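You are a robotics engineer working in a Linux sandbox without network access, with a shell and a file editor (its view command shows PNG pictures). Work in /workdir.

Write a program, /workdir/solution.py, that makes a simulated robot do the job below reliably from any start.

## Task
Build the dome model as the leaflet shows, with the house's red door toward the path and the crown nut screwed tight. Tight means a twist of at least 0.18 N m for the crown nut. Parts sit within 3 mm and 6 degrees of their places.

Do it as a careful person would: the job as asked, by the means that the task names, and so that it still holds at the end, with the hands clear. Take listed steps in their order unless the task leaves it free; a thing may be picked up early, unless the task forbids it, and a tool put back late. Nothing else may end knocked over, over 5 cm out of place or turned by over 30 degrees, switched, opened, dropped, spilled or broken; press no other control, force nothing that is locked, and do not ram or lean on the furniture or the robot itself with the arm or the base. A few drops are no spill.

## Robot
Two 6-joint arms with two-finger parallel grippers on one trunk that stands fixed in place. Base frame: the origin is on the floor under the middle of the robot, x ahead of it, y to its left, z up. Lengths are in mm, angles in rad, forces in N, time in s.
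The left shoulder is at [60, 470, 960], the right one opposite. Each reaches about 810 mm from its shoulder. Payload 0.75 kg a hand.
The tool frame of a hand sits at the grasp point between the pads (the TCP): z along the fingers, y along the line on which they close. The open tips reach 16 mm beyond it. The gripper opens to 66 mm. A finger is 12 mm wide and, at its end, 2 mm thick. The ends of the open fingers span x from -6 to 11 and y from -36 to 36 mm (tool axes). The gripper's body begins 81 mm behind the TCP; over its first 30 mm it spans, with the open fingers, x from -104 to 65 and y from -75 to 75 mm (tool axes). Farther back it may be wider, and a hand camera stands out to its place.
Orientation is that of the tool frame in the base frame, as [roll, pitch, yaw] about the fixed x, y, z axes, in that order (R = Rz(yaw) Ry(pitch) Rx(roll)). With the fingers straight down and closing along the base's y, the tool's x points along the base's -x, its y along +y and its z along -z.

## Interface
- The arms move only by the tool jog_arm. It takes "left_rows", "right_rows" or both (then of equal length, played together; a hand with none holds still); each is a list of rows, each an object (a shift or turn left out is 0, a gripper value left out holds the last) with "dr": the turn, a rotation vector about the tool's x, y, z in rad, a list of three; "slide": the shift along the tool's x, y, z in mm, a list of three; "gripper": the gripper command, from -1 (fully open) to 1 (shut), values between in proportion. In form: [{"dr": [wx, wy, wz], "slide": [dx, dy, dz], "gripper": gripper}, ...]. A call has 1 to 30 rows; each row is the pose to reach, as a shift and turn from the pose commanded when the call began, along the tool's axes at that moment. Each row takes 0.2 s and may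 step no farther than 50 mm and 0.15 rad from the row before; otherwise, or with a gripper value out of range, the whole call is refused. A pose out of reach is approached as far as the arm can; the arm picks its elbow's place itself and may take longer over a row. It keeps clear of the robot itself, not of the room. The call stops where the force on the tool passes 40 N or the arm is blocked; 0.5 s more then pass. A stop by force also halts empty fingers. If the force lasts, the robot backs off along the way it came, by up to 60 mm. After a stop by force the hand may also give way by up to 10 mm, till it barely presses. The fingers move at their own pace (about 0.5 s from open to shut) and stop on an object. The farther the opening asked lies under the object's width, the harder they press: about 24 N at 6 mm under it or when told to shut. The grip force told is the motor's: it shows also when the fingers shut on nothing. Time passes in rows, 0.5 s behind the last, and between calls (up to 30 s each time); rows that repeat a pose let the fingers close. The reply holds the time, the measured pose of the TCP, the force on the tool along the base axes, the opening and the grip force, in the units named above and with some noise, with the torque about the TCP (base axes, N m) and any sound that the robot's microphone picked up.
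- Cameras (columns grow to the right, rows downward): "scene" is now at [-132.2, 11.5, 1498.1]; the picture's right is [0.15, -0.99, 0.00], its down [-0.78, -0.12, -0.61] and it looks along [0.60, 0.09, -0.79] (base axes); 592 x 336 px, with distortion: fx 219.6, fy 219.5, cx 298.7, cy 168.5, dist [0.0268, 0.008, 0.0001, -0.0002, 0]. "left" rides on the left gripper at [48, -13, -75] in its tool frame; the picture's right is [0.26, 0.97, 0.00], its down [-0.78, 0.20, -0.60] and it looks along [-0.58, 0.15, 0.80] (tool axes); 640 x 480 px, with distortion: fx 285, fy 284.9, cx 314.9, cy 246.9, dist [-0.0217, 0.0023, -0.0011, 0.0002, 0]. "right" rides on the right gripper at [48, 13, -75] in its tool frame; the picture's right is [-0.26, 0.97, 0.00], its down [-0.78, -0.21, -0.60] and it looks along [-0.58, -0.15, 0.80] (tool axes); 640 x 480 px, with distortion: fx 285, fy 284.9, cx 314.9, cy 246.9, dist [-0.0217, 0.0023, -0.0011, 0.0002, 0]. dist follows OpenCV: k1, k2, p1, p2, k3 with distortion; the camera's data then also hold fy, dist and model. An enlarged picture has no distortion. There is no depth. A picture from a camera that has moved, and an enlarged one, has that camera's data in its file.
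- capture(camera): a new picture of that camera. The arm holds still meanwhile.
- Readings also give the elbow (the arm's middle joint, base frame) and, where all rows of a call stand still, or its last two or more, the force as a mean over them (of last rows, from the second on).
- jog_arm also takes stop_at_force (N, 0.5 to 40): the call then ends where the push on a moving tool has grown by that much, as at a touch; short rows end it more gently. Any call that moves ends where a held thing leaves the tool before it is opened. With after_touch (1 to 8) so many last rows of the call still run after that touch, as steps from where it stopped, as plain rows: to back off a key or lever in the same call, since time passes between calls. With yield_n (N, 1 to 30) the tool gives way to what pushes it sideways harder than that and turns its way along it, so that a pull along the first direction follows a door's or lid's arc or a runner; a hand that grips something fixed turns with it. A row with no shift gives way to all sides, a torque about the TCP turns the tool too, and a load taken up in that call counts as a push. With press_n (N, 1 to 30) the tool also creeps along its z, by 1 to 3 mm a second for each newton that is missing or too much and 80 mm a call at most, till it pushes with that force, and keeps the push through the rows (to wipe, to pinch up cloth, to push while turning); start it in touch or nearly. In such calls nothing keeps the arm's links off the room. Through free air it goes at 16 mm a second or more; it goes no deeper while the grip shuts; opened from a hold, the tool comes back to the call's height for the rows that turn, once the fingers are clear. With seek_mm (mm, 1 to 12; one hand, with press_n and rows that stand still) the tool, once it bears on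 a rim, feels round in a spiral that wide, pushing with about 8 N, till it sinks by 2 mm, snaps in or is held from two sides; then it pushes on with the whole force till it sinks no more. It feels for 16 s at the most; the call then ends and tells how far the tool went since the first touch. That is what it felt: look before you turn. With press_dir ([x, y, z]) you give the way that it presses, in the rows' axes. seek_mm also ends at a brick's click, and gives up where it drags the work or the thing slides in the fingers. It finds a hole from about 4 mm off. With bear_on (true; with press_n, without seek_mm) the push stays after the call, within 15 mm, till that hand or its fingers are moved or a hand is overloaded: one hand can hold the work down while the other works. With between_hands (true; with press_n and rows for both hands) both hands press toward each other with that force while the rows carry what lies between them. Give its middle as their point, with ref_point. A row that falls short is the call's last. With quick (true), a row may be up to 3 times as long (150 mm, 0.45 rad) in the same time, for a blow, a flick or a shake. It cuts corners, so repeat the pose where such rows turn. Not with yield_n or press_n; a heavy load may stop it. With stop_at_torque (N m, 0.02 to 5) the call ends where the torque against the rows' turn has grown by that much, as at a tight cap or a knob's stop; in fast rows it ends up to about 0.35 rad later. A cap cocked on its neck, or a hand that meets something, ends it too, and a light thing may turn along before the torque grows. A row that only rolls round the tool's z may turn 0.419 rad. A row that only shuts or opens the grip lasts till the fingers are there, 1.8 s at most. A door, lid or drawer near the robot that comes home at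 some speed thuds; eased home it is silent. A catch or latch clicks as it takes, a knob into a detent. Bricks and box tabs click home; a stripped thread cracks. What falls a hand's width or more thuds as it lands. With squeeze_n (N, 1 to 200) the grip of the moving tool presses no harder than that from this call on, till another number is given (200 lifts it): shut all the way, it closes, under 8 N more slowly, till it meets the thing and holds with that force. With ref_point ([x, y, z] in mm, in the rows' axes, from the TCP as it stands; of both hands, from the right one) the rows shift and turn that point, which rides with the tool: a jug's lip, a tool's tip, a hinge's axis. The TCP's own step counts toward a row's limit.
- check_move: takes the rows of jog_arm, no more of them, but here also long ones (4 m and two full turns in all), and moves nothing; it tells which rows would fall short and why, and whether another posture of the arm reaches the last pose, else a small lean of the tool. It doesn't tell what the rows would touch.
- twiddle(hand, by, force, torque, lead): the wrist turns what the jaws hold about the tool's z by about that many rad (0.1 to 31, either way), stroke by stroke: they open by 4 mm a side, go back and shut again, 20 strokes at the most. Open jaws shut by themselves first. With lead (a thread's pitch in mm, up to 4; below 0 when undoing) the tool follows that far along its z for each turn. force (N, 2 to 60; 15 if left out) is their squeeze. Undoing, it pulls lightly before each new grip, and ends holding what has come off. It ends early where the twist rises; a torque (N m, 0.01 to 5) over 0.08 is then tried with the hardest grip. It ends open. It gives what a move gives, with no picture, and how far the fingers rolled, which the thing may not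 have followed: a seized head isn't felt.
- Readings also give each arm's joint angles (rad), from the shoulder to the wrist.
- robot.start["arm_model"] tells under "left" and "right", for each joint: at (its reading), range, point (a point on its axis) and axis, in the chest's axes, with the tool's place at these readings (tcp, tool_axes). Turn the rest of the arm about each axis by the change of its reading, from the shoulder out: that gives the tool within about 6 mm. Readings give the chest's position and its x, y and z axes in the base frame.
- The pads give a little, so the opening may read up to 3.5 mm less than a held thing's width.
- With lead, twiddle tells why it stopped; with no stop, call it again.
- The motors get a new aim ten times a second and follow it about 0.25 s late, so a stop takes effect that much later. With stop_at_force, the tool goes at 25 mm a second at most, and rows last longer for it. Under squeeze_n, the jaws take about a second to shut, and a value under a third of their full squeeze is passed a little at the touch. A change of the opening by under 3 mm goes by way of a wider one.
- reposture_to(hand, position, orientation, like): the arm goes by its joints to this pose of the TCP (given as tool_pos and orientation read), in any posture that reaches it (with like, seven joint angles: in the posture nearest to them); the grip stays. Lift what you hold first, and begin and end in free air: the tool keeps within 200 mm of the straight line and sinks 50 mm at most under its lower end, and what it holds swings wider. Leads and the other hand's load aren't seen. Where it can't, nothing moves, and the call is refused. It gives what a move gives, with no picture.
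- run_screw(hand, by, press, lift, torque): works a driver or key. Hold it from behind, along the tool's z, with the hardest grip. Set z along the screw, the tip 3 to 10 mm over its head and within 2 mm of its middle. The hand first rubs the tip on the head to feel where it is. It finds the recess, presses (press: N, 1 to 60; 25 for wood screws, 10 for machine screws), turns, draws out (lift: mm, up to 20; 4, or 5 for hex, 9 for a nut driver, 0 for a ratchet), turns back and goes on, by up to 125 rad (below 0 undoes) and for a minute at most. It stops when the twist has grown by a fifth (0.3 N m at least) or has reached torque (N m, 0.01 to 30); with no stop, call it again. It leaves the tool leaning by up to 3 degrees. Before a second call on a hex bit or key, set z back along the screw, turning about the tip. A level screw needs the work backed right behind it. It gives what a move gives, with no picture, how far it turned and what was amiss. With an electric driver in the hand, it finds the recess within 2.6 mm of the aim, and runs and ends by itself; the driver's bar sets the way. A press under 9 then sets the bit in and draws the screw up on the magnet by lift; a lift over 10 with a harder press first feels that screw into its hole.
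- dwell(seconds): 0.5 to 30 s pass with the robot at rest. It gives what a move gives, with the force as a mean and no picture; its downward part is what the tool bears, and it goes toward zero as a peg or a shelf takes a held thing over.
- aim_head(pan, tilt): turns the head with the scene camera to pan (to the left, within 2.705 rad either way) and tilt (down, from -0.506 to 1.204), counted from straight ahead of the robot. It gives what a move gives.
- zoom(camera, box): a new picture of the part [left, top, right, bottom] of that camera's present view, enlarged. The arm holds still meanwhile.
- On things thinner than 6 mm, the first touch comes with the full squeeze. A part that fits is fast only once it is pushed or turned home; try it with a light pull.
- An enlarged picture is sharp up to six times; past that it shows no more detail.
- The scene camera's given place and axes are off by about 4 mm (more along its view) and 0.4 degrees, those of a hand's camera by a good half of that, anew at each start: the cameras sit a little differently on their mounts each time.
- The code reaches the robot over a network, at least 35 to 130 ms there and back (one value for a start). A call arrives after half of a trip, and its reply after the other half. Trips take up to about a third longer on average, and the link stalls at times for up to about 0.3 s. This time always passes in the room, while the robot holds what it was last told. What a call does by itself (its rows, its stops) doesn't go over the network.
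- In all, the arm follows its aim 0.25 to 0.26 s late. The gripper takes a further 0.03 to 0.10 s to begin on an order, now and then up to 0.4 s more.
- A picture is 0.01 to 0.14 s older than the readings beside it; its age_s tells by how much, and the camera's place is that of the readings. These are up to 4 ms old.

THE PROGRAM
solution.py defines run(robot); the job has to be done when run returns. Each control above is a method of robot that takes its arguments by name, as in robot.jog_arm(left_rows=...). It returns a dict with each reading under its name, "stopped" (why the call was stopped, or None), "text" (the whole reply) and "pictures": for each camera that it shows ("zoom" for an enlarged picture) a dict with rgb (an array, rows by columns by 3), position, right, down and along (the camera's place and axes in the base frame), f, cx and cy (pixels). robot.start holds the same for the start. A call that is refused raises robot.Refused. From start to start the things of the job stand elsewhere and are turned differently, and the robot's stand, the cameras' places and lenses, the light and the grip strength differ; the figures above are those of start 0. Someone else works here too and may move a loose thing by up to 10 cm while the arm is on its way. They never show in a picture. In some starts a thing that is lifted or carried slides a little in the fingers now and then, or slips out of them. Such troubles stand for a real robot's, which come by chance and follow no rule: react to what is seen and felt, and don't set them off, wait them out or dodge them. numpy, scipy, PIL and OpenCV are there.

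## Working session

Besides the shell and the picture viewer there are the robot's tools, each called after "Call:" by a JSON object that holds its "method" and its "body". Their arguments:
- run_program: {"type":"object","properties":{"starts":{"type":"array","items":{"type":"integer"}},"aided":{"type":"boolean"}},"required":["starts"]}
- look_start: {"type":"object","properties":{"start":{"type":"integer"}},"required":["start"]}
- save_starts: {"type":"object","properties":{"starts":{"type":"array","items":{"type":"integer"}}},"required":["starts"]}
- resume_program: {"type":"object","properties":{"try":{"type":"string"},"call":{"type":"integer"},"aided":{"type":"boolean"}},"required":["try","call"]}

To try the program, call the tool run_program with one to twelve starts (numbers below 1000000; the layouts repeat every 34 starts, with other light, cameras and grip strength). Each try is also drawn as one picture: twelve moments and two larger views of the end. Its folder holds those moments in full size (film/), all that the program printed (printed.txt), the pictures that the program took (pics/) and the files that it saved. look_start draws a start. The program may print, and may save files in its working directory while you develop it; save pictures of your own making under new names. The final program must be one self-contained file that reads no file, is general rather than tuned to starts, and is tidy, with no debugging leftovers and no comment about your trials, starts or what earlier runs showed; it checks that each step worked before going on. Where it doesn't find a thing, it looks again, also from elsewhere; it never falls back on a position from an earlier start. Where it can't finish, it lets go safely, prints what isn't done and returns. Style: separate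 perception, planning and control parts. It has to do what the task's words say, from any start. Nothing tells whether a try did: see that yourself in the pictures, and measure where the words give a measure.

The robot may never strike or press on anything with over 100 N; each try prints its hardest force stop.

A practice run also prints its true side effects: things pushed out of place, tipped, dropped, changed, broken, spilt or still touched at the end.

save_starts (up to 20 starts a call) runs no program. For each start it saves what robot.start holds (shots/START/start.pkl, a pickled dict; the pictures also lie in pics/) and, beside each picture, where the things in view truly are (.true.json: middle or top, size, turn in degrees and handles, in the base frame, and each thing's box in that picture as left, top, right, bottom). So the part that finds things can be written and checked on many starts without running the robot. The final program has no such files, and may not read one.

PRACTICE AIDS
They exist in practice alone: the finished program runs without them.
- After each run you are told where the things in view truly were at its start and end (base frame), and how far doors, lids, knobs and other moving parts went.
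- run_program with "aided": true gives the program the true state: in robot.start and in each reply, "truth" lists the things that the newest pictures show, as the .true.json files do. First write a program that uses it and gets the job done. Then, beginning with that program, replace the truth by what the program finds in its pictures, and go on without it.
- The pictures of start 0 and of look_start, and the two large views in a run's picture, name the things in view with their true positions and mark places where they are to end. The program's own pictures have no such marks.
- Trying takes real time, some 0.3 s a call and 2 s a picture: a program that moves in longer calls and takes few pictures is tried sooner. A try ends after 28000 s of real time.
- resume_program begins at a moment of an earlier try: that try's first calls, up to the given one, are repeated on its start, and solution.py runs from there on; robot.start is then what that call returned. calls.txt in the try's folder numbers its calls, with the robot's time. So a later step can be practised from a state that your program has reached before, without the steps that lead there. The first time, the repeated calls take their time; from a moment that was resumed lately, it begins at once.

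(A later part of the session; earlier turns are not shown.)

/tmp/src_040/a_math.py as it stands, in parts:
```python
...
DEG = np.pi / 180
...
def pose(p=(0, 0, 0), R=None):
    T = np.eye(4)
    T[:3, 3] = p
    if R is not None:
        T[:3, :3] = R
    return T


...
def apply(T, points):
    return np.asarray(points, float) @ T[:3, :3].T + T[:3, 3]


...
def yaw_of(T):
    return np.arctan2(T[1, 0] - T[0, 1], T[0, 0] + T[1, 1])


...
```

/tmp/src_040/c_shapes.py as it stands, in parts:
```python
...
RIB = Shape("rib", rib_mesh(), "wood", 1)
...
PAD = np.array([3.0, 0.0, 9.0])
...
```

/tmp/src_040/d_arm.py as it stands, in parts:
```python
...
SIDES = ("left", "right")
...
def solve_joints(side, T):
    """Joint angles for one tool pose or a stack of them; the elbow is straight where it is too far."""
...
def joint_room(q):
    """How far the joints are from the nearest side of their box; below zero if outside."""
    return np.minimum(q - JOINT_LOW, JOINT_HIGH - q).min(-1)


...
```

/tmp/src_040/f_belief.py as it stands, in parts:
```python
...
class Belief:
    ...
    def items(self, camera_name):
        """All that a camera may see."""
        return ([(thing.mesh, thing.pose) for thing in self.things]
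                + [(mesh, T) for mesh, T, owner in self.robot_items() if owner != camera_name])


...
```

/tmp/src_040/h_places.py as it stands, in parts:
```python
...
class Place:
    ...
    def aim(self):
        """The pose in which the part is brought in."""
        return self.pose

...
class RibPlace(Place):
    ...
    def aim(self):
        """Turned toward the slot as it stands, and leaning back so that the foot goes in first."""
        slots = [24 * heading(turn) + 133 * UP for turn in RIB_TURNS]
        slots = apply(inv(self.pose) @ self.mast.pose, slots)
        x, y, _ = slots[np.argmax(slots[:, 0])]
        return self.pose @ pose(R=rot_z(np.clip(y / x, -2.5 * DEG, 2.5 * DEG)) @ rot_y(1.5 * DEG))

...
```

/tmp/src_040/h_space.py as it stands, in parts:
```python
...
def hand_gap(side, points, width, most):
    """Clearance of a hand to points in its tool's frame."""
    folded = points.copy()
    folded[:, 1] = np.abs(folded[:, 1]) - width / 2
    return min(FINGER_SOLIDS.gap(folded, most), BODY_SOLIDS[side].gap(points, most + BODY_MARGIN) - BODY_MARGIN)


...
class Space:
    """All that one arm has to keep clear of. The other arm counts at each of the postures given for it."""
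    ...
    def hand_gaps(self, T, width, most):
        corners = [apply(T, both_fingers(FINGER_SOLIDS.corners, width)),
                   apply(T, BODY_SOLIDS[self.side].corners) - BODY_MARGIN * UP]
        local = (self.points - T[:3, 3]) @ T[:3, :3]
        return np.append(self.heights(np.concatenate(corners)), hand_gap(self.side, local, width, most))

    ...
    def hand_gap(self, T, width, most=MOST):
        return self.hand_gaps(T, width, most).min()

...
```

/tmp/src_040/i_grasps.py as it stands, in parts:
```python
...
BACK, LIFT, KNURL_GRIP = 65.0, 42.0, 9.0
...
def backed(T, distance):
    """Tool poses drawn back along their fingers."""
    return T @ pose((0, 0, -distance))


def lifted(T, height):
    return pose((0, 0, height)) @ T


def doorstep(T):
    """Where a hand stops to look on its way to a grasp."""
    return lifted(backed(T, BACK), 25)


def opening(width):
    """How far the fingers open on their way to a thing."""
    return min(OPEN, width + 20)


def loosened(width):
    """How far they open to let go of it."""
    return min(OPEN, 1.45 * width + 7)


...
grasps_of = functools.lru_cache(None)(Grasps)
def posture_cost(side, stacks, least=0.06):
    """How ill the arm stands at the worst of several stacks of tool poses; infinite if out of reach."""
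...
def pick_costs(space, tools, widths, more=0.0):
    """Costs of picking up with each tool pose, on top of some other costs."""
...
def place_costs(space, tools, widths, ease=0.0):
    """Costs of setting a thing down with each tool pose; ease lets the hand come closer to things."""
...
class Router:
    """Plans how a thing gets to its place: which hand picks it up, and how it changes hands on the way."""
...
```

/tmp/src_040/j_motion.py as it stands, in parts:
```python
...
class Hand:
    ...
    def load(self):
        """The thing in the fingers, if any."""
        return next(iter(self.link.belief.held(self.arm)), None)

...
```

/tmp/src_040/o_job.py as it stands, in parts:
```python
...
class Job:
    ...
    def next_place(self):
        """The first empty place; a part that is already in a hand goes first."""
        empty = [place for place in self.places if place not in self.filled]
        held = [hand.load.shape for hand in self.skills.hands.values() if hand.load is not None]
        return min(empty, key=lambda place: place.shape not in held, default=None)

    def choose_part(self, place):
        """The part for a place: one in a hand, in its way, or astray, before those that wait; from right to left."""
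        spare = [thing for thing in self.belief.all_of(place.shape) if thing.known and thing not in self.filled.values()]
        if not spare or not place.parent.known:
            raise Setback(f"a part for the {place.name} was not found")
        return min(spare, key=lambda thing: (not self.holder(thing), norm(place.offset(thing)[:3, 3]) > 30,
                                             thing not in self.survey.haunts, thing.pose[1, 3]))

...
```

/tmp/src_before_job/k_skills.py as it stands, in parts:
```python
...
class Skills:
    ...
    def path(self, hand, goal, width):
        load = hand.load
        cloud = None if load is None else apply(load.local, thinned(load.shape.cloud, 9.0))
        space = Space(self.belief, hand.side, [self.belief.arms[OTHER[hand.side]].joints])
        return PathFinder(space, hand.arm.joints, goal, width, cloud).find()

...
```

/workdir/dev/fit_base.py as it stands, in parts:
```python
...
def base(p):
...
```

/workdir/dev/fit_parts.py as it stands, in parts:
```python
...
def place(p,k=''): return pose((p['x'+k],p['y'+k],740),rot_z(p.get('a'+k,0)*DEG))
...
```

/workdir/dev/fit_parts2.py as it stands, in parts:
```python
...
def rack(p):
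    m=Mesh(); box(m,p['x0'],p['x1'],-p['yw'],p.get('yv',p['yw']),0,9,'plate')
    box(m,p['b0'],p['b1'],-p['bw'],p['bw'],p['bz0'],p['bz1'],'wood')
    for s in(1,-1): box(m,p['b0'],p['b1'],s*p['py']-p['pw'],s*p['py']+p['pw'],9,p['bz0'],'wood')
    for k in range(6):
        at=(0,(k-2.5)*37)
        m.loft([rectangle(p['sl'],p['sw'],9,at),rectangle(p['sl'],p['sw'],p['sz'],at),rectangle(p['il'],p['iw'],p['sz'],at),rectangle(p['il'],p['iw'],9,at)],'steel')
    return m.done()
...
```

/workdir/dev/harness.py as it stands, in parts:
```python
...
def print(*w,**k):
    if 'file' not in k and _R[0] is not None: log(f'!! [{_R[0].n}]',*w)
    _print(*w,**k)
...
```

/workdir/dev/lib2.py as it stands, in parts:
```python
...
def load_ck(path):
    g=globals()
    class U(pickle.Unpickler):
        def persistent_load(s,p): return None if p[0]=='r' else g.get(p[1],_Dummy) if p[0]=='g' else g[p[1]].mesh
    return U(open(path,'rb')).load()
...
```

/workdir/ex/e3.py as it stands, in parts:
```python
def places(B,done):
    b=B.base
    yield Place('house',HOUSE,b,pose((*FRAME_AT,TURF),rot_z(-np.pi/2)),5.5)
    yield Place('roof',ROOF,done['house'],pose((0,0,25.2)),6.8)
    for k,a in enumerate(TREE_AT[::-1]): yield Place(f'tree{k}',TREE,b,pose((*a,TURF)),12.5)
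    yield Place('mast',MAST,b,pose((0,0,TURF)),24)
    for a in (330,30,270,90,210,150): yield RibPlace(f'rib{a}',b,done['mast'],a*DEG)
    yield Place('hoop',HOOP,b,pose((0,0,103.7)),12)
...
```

View /tmp/a.png

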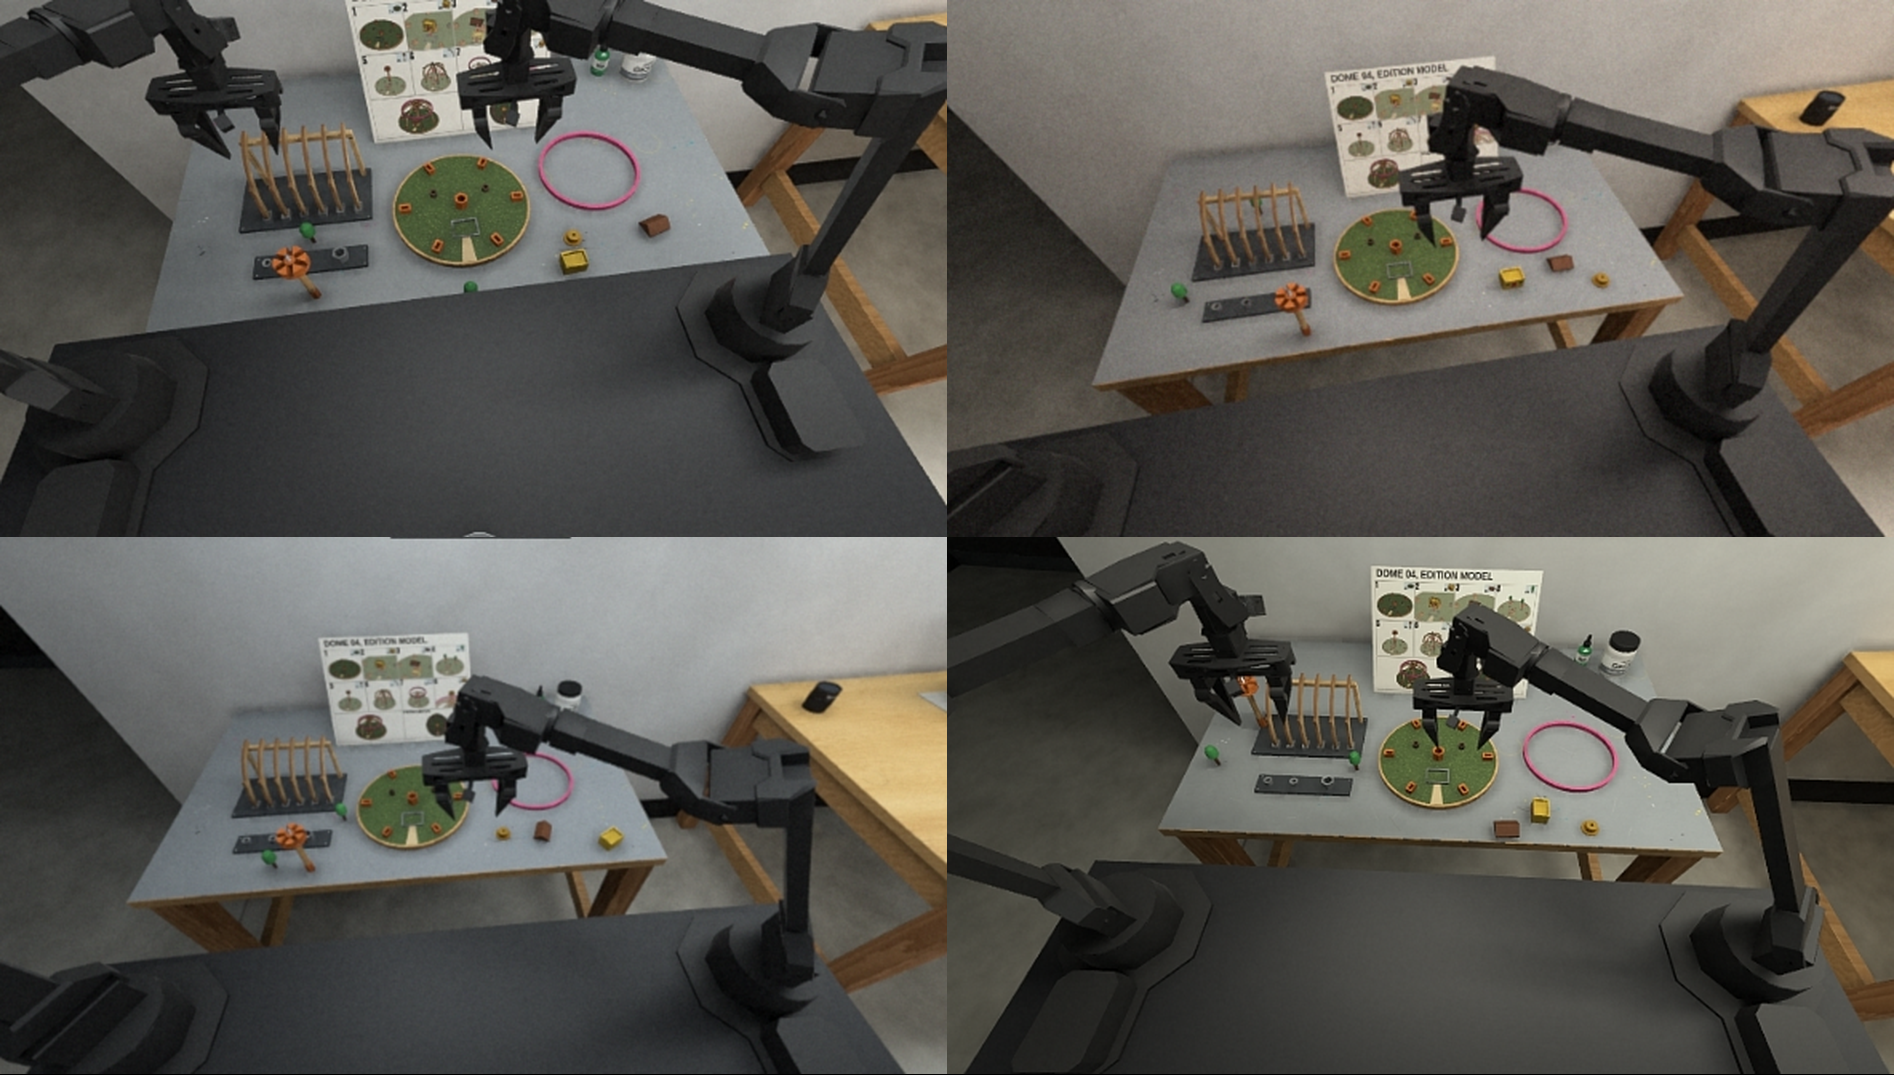

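```bash
cd /workdir/dev; cat > /tmp/p1.py <<'P'
import sys; sys.path.insert(0,'/workdir/dev')
from lib2 import *
def analyse(ck):
    job=load_ck(ck); b=job.belief; place=job.next_place(); thing=job.choose_part(place)
    print(ck,place.name,thing.middle,'table',b.table.pose[:3,3],'rack',b.rack.pose[:3,3])
    r=Router(b,thing,place.aim,[])
    tools=thing.pose@r.grasps.tools
    for side in SIDES:
        pc=posture_cost(side,[tools,doorstep(tools),lifted(tools,LIFT)]); p0=posture_cost(side,[tools],0.0)
        k=pick_costs(r.spaces[side],tools,r.grasps.widths)
        print(side,'reach0',np.isfinite(p0).sum(),'reach',np.isfinite(pc).sum(),'pick',np.isfinite(k).sum(),k.min(),'place',np.isfinite(r.placing[side]).sum(),r.placing[side].min())
        rows=[]
        for i in np.flatnonzero(np.isfinite(p0)):
            T=tools[i]; w=opening(r.grasps.widths[i]); sp=r.spaces[side]
            g=[sp.hand_gaps(X,w,30) for X in (T,backed(T,20),backed(T,40),doorstep(T))]
            rows.append((min(x.min() for x in g),i,np.min(g,0),joint_room(solve_joints(side,np.array([T,doorstep(T),lifted(T,LIFT)]))),T[:3,2]))
        for row in sorted(rows,key=lambda r:-r[0])[:5]: print('   ',*row)
        for row in sorted(rows,key=lambda r:-r[2][-1])[:3]: print('   *',*row)
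    return job,r
if __name__=='__main__':
    for ck in sys.argv[1:]: analyse(ck)
P
ls ../runs/040_start30/ck*; python3 /tmp/p1.py ../runs/040_start21/ck_120.pkl ../runs/040_start27/ck_123.pkl $(ls -v ../runs/040_start30/ck* | tail -1)
```

```text
../runs/040_start30/ck_108.pkl
../runs/040_start30/ck_120.pkl
../runs/040_start30/ck_141.pkl
../runs/040_start30/ck_194.pkl
../runs/040_start30/ck_229.pkl
../runs/040_start30/ck_260.pkl
../runs/040_start30/ck_290.pkl
../runs/040_start30/ck_292.pkl
../runs/040_start30/ck_298.pkl
../runs/040_start30/ck_300.pkl
../runs/040_start30/ck_303.pkl
../runs/040_start30/ck_305.pkl
../runs/040_start30/ck_308.pkl
../runs/040_start30/ck_310.pkl
../runs/040_start30/ck_313.pkl
../runs/040_start30/ck_315.pkl
../runs/040_start30/ck_318.pkl
../runs/040_start30/ck_320.pkl
../runs/040_start30/ck_323.pkl
../runs/040_start30/ck_325.pkl
../runs/040_start30/ck_328.pkl
../runs/040_start30/ck_55.pkl
../runs/040_start21/ck_120.pkl right tree [208.758 -44.49  769.84 ] table [425.67  -53.127 739.508] rack [445.081 255.351 739.604]
left reach0 298 reach 249 pick 0 inf place 120 0.4160308970809097
    -25.75995625350106 426 [  33.283  -25.76   963.779 1536.802   30.   ] [0.288 0.387 0.351] [-0.177 -0.005 -0.984]
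    -26.027377147361335 438 [  34.18   -26.027  949.287 1417.7     30.   ] [0.325 0.445 0.389] [-0.004 -0.002 -1.   ]
    -26.84114312436759 450 [  34.176  -26.841  937.791 1593.125   30.   ] [0.331 0.451 0.395] [-0.004 -0.002 -1.   ]
    -28.19512310773905 402 [  32.617  -28.195  989.743 1455.93    30.   ] [0.224 0.291 0.287] [-0.345 -0.008 -0.938]
    -29.14275465100002 462 [  33.442  -29.143  974.796 1336.691   30.   ] [0.279 0.376 0.341] [-0.177 -0.005 -0.984]
   * -156.91463189116575 196 [ -46.422 -156.915  757.269 1690.974   30.   ] [0.005 0.074 0.132] [ 0.863 -0.476  0.171]
   * -133.5482725081731 219 [ -23.056 -133.548  538.482 1676.75    30.   ] [ 0.015 -0.036  0.061] [ 0.721 -0.693 -0.002]
   * -133.4865095962714 220 [ -22.994 -133.487  797.069 1692.906   30.   ] [0.117 0.183 0.24 ] [ 0.875 -0.483 -0.002]
right reach0 373 reach 323 pick 0 inf place 336 0.021892745766745925
    -25.75995625350106 426 [  33.283  -25.76   963.779 1534.843   30.   ] [0.54  0.677 0.619] [-0.177 -0.005 -0.984]
    -26.027377147361335 438 [  34.18   -26.027  949.287 1417.7     30.   ] [0.576 0.733 0.656] [-0.004 -0.002 -1.   ]
    -26.84114312436759 450 [  34.176  -26.841  937.791 1591.165   30.   ] [0.582 0.739 0.662] [-0.004 -0.002 -1.   ]
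    -27.96997665343781 306 [  19.537  -27.97  1071.086  850.362  -13.728] [0.106 0.072 0.198] [-0.868 -0.017 -0.497]
    -28.19512310773905 402 [  32.617  -28.195  989.743 1453.971   30.   ] [0.48  0.592 0.558] [-0.345 -0.008 -0.938]
   * -156.7388612901484 199 [ -46.247 -156.739  555.187 1708.327   30.   ] [0.053 0.069 0.108] [0.947 0.273 0.17 ]
   * -133.49733799945204 221 [ -23.005 -133.497  853.108 1713.815   30.   ] [0.007 0.015 0.124] [ 0.971 -0.24  -0.003]
   * -133.43905979471447 222 [ -22.947 -133.439  738.399 1734.424   30.   ] [0.102 0.14  0.224] [ 1.     0.019 -0.004]
../runs/040_start27/ck_123.pkl right tree [725.784 277.87  768.643] table [536.108 -47.978 738.452] rack [544.39  258.024 738.561]
left reach0 45 reach 30 pick 0 inf place 0 inf
    -21.04643013769369 365 [  31.873 1642.473 1722.03    74.672  -21.046] [0.016 0.309 0.075] [ 0.49  -0.108 -0.865]
    -21.59591161160749 339 [  31.722 1605.543 1588.615   51.143  -21.596] [0.06  0.339 0.132] [ 0.471 -0.434 -0.768]
    -24.559533910840916 341 [  31.715 1460.066 1535.193   87.263  -24.56 ] [0.142 0.274 0.217] [ 0.629 -0.142 -0.765]
    -25.125554428079397 267 [   4.273 1260.933 1223.442   55.732  -25.126] [0.071 0.315 0.172] [ 0.685 -0.642 -0.345]
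    -25.938550832812552 316 [  31.815 1353.946 1366.744   67.373  -25.939] [0.089 0.089 0.138] [ 0.677 -0.358 -0.643]
   * -21.04643013769369 365 [  31.873 1642.473 1722.03    74.672  -21.046] [0.016 0.309 0.075] [ 0.49  -0.108 -0.865]
   * -21.59591161160749 339 [  31.722 1605.543 1588.615   51.143  -21.596] [0.06  0.339 0.132] [ 0.471 -0.434 -0.768]
   * -24.559533910840916 341 [  31.715 1460.066 1535.193   87.263  -24.56 ] [0.142 0.274 0.217] [ 0.629 -0.142 -0.765]
right reach0 0 reach 0 pick 0 inf place 312 0.03173260823267725
../runs/040_start30/ck_328.pkl rib 1 [652.492 310.909 818.065] table [585.966  99.601 740.063] rack [604.238 404.926 740.171]
left reach0 187 reach 151 pick 105 0.04073943772172504 place 0 inf
    13.226017922821883 338 [ 117.95  1486.419 1518.78   632.004   13.226] [0.46  0.657 0.507] [ 0.5   -0.009 -0.866]
    13.226017922821827 312 [ 118.4   1242.971 1288.998  648.316   13.226] [0.235 0.221 0.203] [ 0.5   -0.009 -0.866]
    13.188711351866546 259 [ 109.155 1063.926 1116.841  693.685   13.189] [0.233 0.342 0.325] [ 0.643 -0.011 -0.766]
    13.188711351866518 286 [ 108.576 1235.682 1276.56   695.863   13.189] [0.249 0.358 0.342] [ 0.643 -0.011 -0.766]
    13.109052369043598 235 [  97.659 1007.702 1057.84   734.301   13.109] [0.092 0.144 0.121] [ 0.766 -0.012 -0.642]
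   * 13.226017922821883 338 [ 117.95  1486.419 1518.78   632.004   13.226] [0.46  0.657 0.507] [ 0.5   -0.009 -0.866]
   * 13.226017922821827 312 [ 118.4   1242.971 1288.998  648.316   13.226] [0.235 0.221 0.203] [ 0.5   -0.009 -0.866]
   * 13.188711351866546 259 [ 109.155 1063.926 1116.841  693.685   13.189] [0.233 0.342 0.325] [ 0.643 -0.011 -0.766]
right reach0 0 reach 0 pick 0 inf place 0 inf
```

```bash
cd /workdir/dev; cat > /tmp/p2.py <<'P'
import sys; sys.path.insert(0,'/workdir/dev')
from lib2 import *
job=load_ck('../runs/040_start30/ck_290.pkl'); b=job.belief; print('base',b.base.pose[:3,3])
g=grasps_of(RIB); rib=job.choose_part(job.next_place())
print(len(g.tools))
for place in job.places[5:11]:
  print(place.name,round(yaw_of(place.pose)/DEG))
  for side in SIDES:
    sp=Space(b,side,skip=[rib]); tools=place.aim@g.tools
    q=solve_joints(side,np.array([tools,backed(tools,BACK),lifted(tools,LIFT+15)])); room=joint_room(q)
    c=place_costs(sp,tools,g.widths)
    print('  ',side,'room>0',(room[0]>0).sum(),'all>0.1',(room.min(0)>0.1).sum(),'ok',np.isfinite(c).sum(),(c+g.costs).min())
    if not np.isfinite(c).any():
      rows=[]
      for i in np.flatnonzero(room[0]>-0.1):
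        T=tools[i]; w=loosened(g.widths[i]); gaps=np.array([sp.hand_gap(X,w,20) for X in (T,backed(T,20),backed(T,40),backed(T,BACK),lifted(T,20),lifted(T,LIFT))])
        rows.append((min((gaps-(1.5,4,5,8,3,6)).min()/30,room[:,i].min()-0.1),i,gaps,room[:,i],apply(g.tools[i],PAD),g.widths[i],T[:3,2],q[0,i]))
      for r in sorted(rows,key=lambda r:-r[0])[:4]: print('       %.2f'%r[0],*[np.round(x,2) for x in r[1:]])
P
python3 /tmp/p2.py; grep -h "step rib" ../runs/037_start69/log.txt | head -20
```

```text
base [576.893  97.074 740.167]
819
rib 1 -30
   left room>0 65 all>0.1 26 ok 0 inf
       -0.04 358 [ 0.34  3.68  9.87 16.59 14.35 20.  ] [0.32 0.52 0.31] [-73.8    0.   124.81] 6.0 [ 0.54 -0.31 -0.78] [-0.64  0.85  0.93  0.12  0.7  -0.19]
       -0.13 383 [-2.37  3.22  9.76 18.51 12.61 20.  ] [ 0.    0.02 -0.02] [-73.8    0.   124.81] 6.0 [ 0.54 -0.31 -0.78] [-0.64  0.83  0.98  0.12  0.67  2.95]
       -0.13 331 [-1.36  4.23 10.48 19.52 13.62 20.  ] [-0.01  0.01 -0.03] [-59.     0.   117.59] 6.0 [ 0.54 -0.31 -0.78] [-0.64  0.91  0.85  0.11  0.71  2.96]
       -0.14 411 [-2.69  4.14 11.93 20.    7.16 20.  ] [0.23 0.4  0.01] [-89.45   0.   129.89] 6.0 [ 0.41 -0.24 -0.88] [-0.64  0.91  0.73  0.07  1.01 -0.14]
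   right room>0 15 all>0.1 0 ok 0 inf
       -0.06 776 [ 1.58  5.86 15.46 20.    1.1  14.92] [0.05 0.04 0.16] [-81.54  -6.2  127.62] 14.0 [ 0.63  0.77 -0.06] [ 0.73  1.12  0.92  2.78  0.44 -0.91]
       -0.07 737 [ 9.38 16.38 20.   20.    5.63 15.02] [0.03 0.18 0.03] [-55.47  -6.84 115.47] 14.0 [ 0.79  0.55 -0.28] [ 0.8   1.13  0.78 -1.84  0.2   0.86]
       -0.09 724 [15.96 19.79 20.   20.    9.5  15.18] [0.02 0.18 0.01] [-55.47  -7.29 115.47] 14.0 [ 0.79  0.55 -0.28] [ 0.79  1.12  0.8  -1.94  0.19 -2.19]
       -0.09 539 [10.4  15.   18.84 20.    5.48 12.52] [0.01 0.17 0.02] [-55.47   0.   115.47] 14.0 [ 0.79  0.55 -0.28] [ 0.8   1.16  0.72 -1.72  0.19 -2.41]
rib 2 30
   left room>0 100 all>0.1 71 ok 22 1.354244117642982
   right room>0 0 all>0.1 0 ok 0 inf
rib 3 -90
   left room>0 117 all>0.1 67 ok 16 2.013748344048927
   right room>0 4 all>0.1 0 ok 0 inf
       -0.07 780 [ 0.69 13.8  20.   20.    1.7  17.96] [0.03 0.16 0.16] [-81.54  -6.84 127.62] 14.0 [0.86 0.47 0.17] [ 0.91  1.14  1.07 -2.61  0.89 -1.7 ]
       -0.07 793 [ 1.35 14.19 20.   20.    1.86 18.12] [0.03 0.16 0.16] [-81.54  -7.29 127.62] 14.0 [0.86 0.47 0.17] [ 0.92  1.14  1.06 -2.6   0.89  1.43]
       -0.09 594 [ 0.82 10.44 19.86 19.86  2.57 15.52] [0.01 0.15 0.15] [-81.54   0.   127.62] 14.0 [0.86 0.47 0.17] [ 0.9   1.16  1.03 -2.62  0.87 -1.7 ]
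       -0.09 623 [ 1.18 11.64 20.   20.    2.15 15.52] [0.01 0.15 0.15] [-81.54   0.   127.62] 14.0 [0.86 0.47 0.17] [ 0.91  1.16  1.02 -2.6   0.87  1.43]
rib 4 90
   left room>0 283 all>0.1 239 ok 125 0.34694078044374754
   right room>0 0 all>0.1 0 ok 0 inf
       -0.27 816 [-4.21 -1.06  2.91 15.9  -5.16 12.86] [-0.07  0.25  0.02] [-81.54   7.45 127.62] 14.0 [ 0.77  0.61 -0.22] [ 0.94  1.24  0.56 -1.58  0.27 -0.19]
       -0.32 803 [-5.36 -1.96  2.97 17.06 -6.65 10.07] [-0.06  0.24  0.03] [-81.54   6.87 127.62] 14.0 [ 0.77  0.61 -0.22] [ 0.93  1.23  0.57 -1.61  0.26  2.97]
       -0.34 818 [-7.56 -5.32 -2.95  7.16 -7.25  5.53] [-0.05  0.11  0.03] [-81.54   6.98 127.62] 14.0 [ 0.5   0.82 -0.29] [ 0.83  1.22  0.56  1.1   0.21 -2.89]
       -0.35 805 [-8.58 -6.4  -2.98  7.19 -7.64  3.43] [-0.06  0.11 -0.02] [-81.54   6.2  127.62] 14.0 [ 0.5   0.82 -0.29] [0.81 1.23 0.52 1.04 0.23 0.31]
rib 5 -150
   left room>0 222 all>0.1 133 ok 78 1.026387091242938
   right room>0 126 all>0.1 101 ok 88 0.3855733323966478
rib 6 150
   left room>0 151 all>0.1 60 ok 38 0.28705650612419503
   right room>0 43 all>0.1 0 ok 0 inf
       -0.02 717 [15.69 20.   20.   20.   20.   20.  ] [0.08 0.3  0.19] [-33.12   6.87  97.37] 14.0 [ 0.27  0.93 -0.25] [0.83 1.09 0.95 1.95 0.49 1.79]
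       -0.02 765 [20.   20.   20.   20.   13.93 16.76] [0.08 0.28 0.19] [-55.47   6.2  115.47] 14.0 [ 0.37  0.93 -0.1 ] [0.82 1.09 1.   2.38 0.56 1.64]
       -0.03 752 [19.51 20.   20.   20.   12.14 16.7 ] [0.07 0.28 0.19] [-55.47   6.04 115.47] 14.0 [ 0.37  0.93 -0.1 ] [ 0.81  1.1   0.99  2.35  0.55 -1.47]
       -0.03 704 [20.   20.   20.   20.   19.18 20.  ] [0.07 0.3  0.18] [-33.12   6.56  97.37] 14.0 [ 0.27  0.93 -0.25] [ 0.82  1.1   0.93  1.91  0.48 -1.3 ]
[243] step rib pick 3.69 left [-2.58  0.   39.93] 6.0 0.5s
[252] step rib hand over 3.48 right [-33.12   0.    97.37] 14.0 0.0s
[265] step rib set in 1.81 0.0s
[287] step rib pick 5.13 left [-22.54   0.    84.76] 6.0 0.8s
[297] step rib hand over 4.99 right [-7.12  0.   55.76] 6.0 0.1s
[311] step rib hand over 3.71 left [-33.12   0.    97.37] 14.0 0.0s
[327] step rib set in 2.04 0.0s
[349] step rib pick 2.58 left [-59.     0.   117.59] 6.0 0.8s
[360] step rib hand over 2.33 right [-2.58  0.   39.93] 6.0 0.0s
[374] step rib set in 0.53 0.0s
[395] step rib pick 1.22 left [-7.12  0.   55.76] 6.0 0.5s
[406] step rib set in 0.44 0.0s
[431] step rib pick 2.27 left [-73.8    0.   124.81] 6.0 0.5s
[440] step rib hand over 1.98 right [-7.12  0.   55.76] 6.0 0.0s
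[457] step rib set in 0.21 0.0s
[484] step rib pick 0.32 left [-2.58  0.   39.93] 6.0 0.3s
[493] step rib set in -0.11 0.0s
```

```bash
cd /workdir; grep -nE "!!|step| ! " runs/040_start29/log.txt | head -60; python3 - <<'P'
import pickle,numpy as np
np.set_printoptions(precision=2,suppress=True,linewidth=200)
s=pickle.load(open('/workdir/shots/21/start.pkl','rb'))
for j in s['arm_model']['left'] if isinstance(s['arm_model']['left'],list) else s['arm_model']['left'].items(): print(j)
P
```

```text
38:[55] step house pick 0.53 right [ 0.  0. 25.] 34.0 0.3s
41:!! [61] Setback: the right hand lost sight of the house
63:[85] step house pick 0.62 right [ 0.  0. 25.] 46.0 0.6s
69:[94] step house set in 0.14 0.0s
95:[125] step roof pick 0.34 right [ 0.  0. 16.] 50.0 0.3s
101:[135] step roof set in -0.15 0.0s
124:[160] step tree pick 2.49 left [ 0.  0. 41.] 26.0 3.3s
130:[170] step tree set down 2.46 0.8s
134:[180] step tree pick 0.21 right [-0.  0. 41.] 26.0 1.2s
140:[190] step tree set in -0.36 0.0s
161:[214] step tree pick 0.13 left [ 0.  0. 41.] 26.0 2.9s
164:!! [218] Setback: the left hand does not see the tree where it was
166:   [220] ! stopped in row 1 (left hand): the arm was blocked (hand on the robot's body); the commanded pose is now the measured one
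167:!! [220] Setback: the left arm stopped: stopped in row 1 (left hand): the arm was blocked (hand on the robot's body); the commanded pose is now the measured one
175:[230] step tree pick 0.14 left [ 0.  0. 41.] 26.0 1.2s
181:[239] step tree set in -0.36 0.0s
204:[260] step mast pick 0.29 left [ 0.  0. 55.] 13.8 1.6s
210:[270] step mast set in -0.25 0.0s
232:[295] step rib pick 3.31 left [-59.     0.   117.59] 6.0 0.5s
238:[304] step rib hand over 2.99 right [-3.51  0.   43.95] 14.0 0.0s
247:[318] step rib set in 1.12 0.0s
268:[341] step rib pick 4.47 left [-22.54   0.    84.76] 6.0 1.3s
274:[351] step rib hand over 4.27 right [-45.35   0.   108.39] 6.0 0.1s
283:[366] step rib hand over 2.94 left [-3.51  0.   43.95] 14.0 0.0s
292:[382] step rib set in 1.10 0.0s
315:[406] step rib pick 2.00 left [-73.8    0.   124.81] 6.0 2.7s
321:[415] step rib hand over 1.72 right [-2.58  0.   39.93] 6.0 0.0s
330:[431] step rib set in -0.05 0.0s
351:[456] step rib pick 0.91 left [-13.81   0.    70.8 ] 6.0 0.6s
357:[465] step rib set in 0.34 0.0s
379:[489] step rib pick 2.10 left [-73.8    0.   124.81] 6.0 0.7s
385:[498] step rib hand over 1.85 right [-7.12  0.   55.76] 6.0 0.1s
394:[514] step rib set in 0.14 0.0s
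417:[537] step rib pick 0.33 left [-2.58  0.   39.93] 6.0 0.6s
423:[546] step rib set in -0.10 0.0s
444:[569] step hoop pick 0.76 right [-28.04 104.66  11.  ] 7.3 2.8s
450:[578] step hoop set in -0.06 0.1s
476:[606] step nut pick 0.38 right [-0.    0.   17.75] 25.8 2.6s
482:[615] step nut set in -0.18 0.1s
612:   [804] ! stopped in row 8 (left hand): the held thing left the tool; the commanded pose is now the measured one
613:!! [804] Setback: the left arm stopped: stopped in row 8 (left hand): the held thing left the tool; the commanded pose is now the measured one
644:!! [846] The model is built and the crown nut is tight.
('at', [0.60109, 0.06388, 0.0, 1.62508, 0.00209, 1.46869, 0.59812])
('range', [[-3.05433, 3.05433], [-1.81514, 1.22173], [0.0, 0.0], [0.03491, 3.10669], [-3.05433, 3.05433], [-1.8326, 2.19911], [-3.05433, 3.05433]])
('point', [[60.0, 470.0, -48.0], [60.0, 470.0, 0.0], [60.0, 470.0, 0.0], [124.8, 425.6, 295.6], [288.6, 313.2, 272.0], [370.5, 257.1, 260.2], [369.0, 257.8, 155.5]])
('axis', [[0.0, 0.0, -1.0], [0.5656, 0.8247, 0.0], [0.0, 0.0, 0.0], [0.5656, 0.8247, 0.0], [-0.8189, 0.5616, 0.118], [0.5654, 0.8248, -0.0021], [0.0145, -0.0074, 0.9999]])
('slides', [False, False, False, False, False, False, False])
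('tcp', [367.7, 258.6, 60.5])
('tool_axes', [[-0.9999, 0.0019, 0.0137], [0.002, 1.0, 0.0074], [-0.0137, 0.0074, -0.9999]])
```

```bash
cd /workdir; head -42 runs/040_start21/log.txt | cut -c1-220; sed -n 155,175p runs/040_start29/log.txt | cut -c1-250; cat dev/v.py
```

```text
   [11] admit scene base True [0.82] [] [414.99 -54.31 765.52] [-0.  0.  1.] 0
   [12] look scene: base:0.80/277
   [13] look scene: base:0.76/300
   [14] admit scene rack True [0.36] [] [426.03 269.72 811.05] [0. 0. 1.] 0
   [15] admit scene tree True [0.72] [] [374.04 254.19 777.01] [0.01 0.   1.  ] 0
   [16] admit scene tree True [0.26] [] [201.66 -46.45 777.3 ] [ 0. -0.  1.] 1
   [17] admit scene mast True [0.75] [] [249.27 244.41 822.22] [ 0. -0.  1.] 95
   [18] admit scene house False [-0.43] []
   [19] admit scene house False [-0.51] []
   [20] admit scene house False [-0.51] []
   [21] admit scene house False [-0.81] []
   [22] admit scene roof False [-0.] []
   [23] admit scene roof False [-0.57] []
   [24] admit scene roof False [-0.56] []
   [25] admit scene roof False [-0.24] []
   [26] admit scene nut False [-0.24] []
   [27] admit scene nut False [-0.42] []
   [28] admit scene nut False [-0.3] []
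   [29] admit scene nut False [-0.43] []
   [30] look scene: base:0.77/305 tree:0.46/15
   [31] admit scene hoop True [0.59] [] [ 481.7  -352.28  753.26] [ 0. -0.  1.] 0
   [32] admit scene house True [0.8] [] [ 244.65 -255.97  762.6 ] [-0.01 -0.01  1.  ] 94
   [33] admit scene roof False [0.3] []
   [34] admit scene roof True [0.83] [] [ 309.67 -444.91  760.24] [-0.  0.  1.] 107
   [35] admit scene nut False [0.39] []
   [36] admit scene nut True [0.7] [] [ 307.33 -272.54  754.61] [ 0. -0.  1.] 0
   [38] bearings left True [-0.41  0.   -0.06 -0.31  1.01  0.15] base:0.72/296 hoop:0.85/134 rack:0.79/101 rib:0.81/35 tree:0.78/25 rib:0.80/13
   [39] look left: base:0.71/290 hoop:0.84/135 rack:0.79/100 rib:0.82/33 tree:0.77/25 rib:0.76/13
   [41] look left: base:0.71/292 hoop:0.85/115 rack:0.77/33 house:0.59/23
   [44] bearings right True [ 1.11  0.09 -0.19 -2.78  0.52  1.07] base:0.76/282 hoop:0.86/92 rack:0.83/71 rib:0.85/42 rib:0.84/38 rib:0.80/36 rib:0.85/28 rib:0.83/26 rib:0.83/25
   [45] look right: base:0.75/278 hoop:0.85/92 rack:0.80/71 rib:0.85/42 rib:0.84/37 rib:0.84/37 rib:0.80/28 rib:0.85/28 rib:0.80/27
   [47] look right: base:0.78/289 rack:0.76/114 hoop:0.86/76 mast:0.72/73 tree:0.79/20 nut:0.86/13
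   [50] look left: rack:0.69/269 base:0.65/75 rib:0.73/73 rib:0.86/62 rib:0.83/55 rib:0.86/48 rib:0.65/39 house:0.57/38 rib:0.81/31 tree:0.66/26 tree:0.70/16
   [51] admit left mast True [0.52 0.52] [] [255.36 246.82 814.75] [-0.01 -0.    1.  ] 36
   [52] look scene: house:0.84/76
== checkpoint 52 house
[52] step house pick 0.49 right [ 0.  0. 21.] 46.0 0.3s
   [54] look right: hoop:0.86/154 base:0.75/152 house:0.82/56 nut:0.83/41 roof:0.84/35
   [57] look right: house:0.80/90
   [59] grip 44.8 46.0 22.5 [-0.66  0.06 -1.47 -0.24 -0.18  0.1 ]
   [61] look right: house:0.68/81
   in hand [ 0.06 -0.1   0.42  0.03 -0.06 -0.07] w 44.8
   [211] look right: base:0.81/281 tree:0.84/65
   [212] look left: 
   placed right tree [-0.17  0.34  0.82  1.2  -0.14 -0.03] misfit 0.30
== checkpoint 212 left tree
   [213] look scene: base:0.76/294 rack:0.74/260 mast:0.80/61 rib:0.81/41 rib:0.86/41 rib:0.83/40 rib:0.84/37 rib:0.80/35 house:0.38/33 rib:0.84/30 roof:0.56/24 tree:0.83/22
   [214] look scene: base:0.75/295 hoop:0.85/139 house:0.35/31 nut:0.83/29 roof:0.46/22
[214] step tree pick 0.13 left [ 0.  0. 41.] 26.0 2.9s
   [217] look left: rack:0.80/48
   [218] look left: 
!! [218] Setback: the left hand does not see the tree where it was
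== checkpoint 218 recover
   [220] ! stopped in row 1 (left hand): the arm was blocked (hand on the robot's body); the commanded pose is now the measured one
!! [220] Setback: the left arm stopped: stopped in row 1 (left hand): the arm was blocked (hand on the robot's body); the commanded pose is now the measured one
== checkpoint 220 recover
   [226] look scene: base:0.74/301 rack:0.72/266 mast:0.80/61 rib:0.80/41 rib:0.82/41 rib:0.86/40 rib:0.84/37 rib:0.80/34 house:0.34/32 rib:0.84/30 roof:0.55/23 tree:0.86/21
   [227] look scene: base:0.75/290 hoop:0.85/153 house:0.36/31 nut:0.83/29 roof:0.47/22
   [228] look scene: tree:0.86/47
== checkpoint 228 left tree
   [229] look scene: base:0.76/302 rack:0.74/262 mast:0.80/60 rib:0.79/41 rib:0.81/41 rib:0.86/39 rib:0.84/37 rib:0.80/34 house:0.36/32 rib:0.84/31 roof:0.55/23 tree:0.85/20
   [230] look scene: base:0.74/302 hoop:0.85/154 house:0.36/34 roof:0.55/25 nut:0.84/25
[230] step tree pick 0.14 left [ 0.  0. 41.] 26.0 1.2s
import sys; sys.path.insert(0,'/workdir/dev')
from lib2 import *
# v.py cols scale run:n[,n..] ... ; a trailing r = raw
cols,scale=int(sys.argv[1]),float(sys.argv[2]); ims=[]
for a in sys.argv[3:]:
    run,ns=a.split(':'); P=pics_of(run); LK={l[0]:l for l in looks_of(run)}
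    for n in ns.split(','):
        raw=n.endswith('r'); n=int(n.rstrip('r')); pic=Picture(load_data(P[n]))
        im=overlay(pic,LK[n][2],items_of(LK[n])[:len(LK[n][3])] if False else items_of(LK[n]),1,0.8,robot=False) if n in LK and not raw else pic.rgb[:,:,::-1].copy()
        im=cv2.resize(im,None,fx=scale,fy=scale,interpolation=cv2.INTER_AREA); cv2.putText(im,f'{run[-2:]}:{n}',(4,14),0,.5,(0,0,255),1); ims.append(im)
cv2.imwrite('/tmp/a.png',tile(ims,cols))
```

```bash
cd /workdir; python3 dev/v.py 3 0.8 040_start21:16r,39,41,45,47,50 040_start29:217,218,228; sed -n 214,224p runs/040_start29/calls.txt | cut -c1-200
```

```text
214 348.5 s zoom
215 353.1 s jog_arm
216 355.2 s jog_arm
217 355.3 s zoom
218 355.5 s zoom
219 356.6 s jog_arm
220 357.4 s jog_arm
221 358.3 s jog_arm
222 360.7 s jog_arm
223 361.6 s reposture_to
224 366.3 s jog_arm
```

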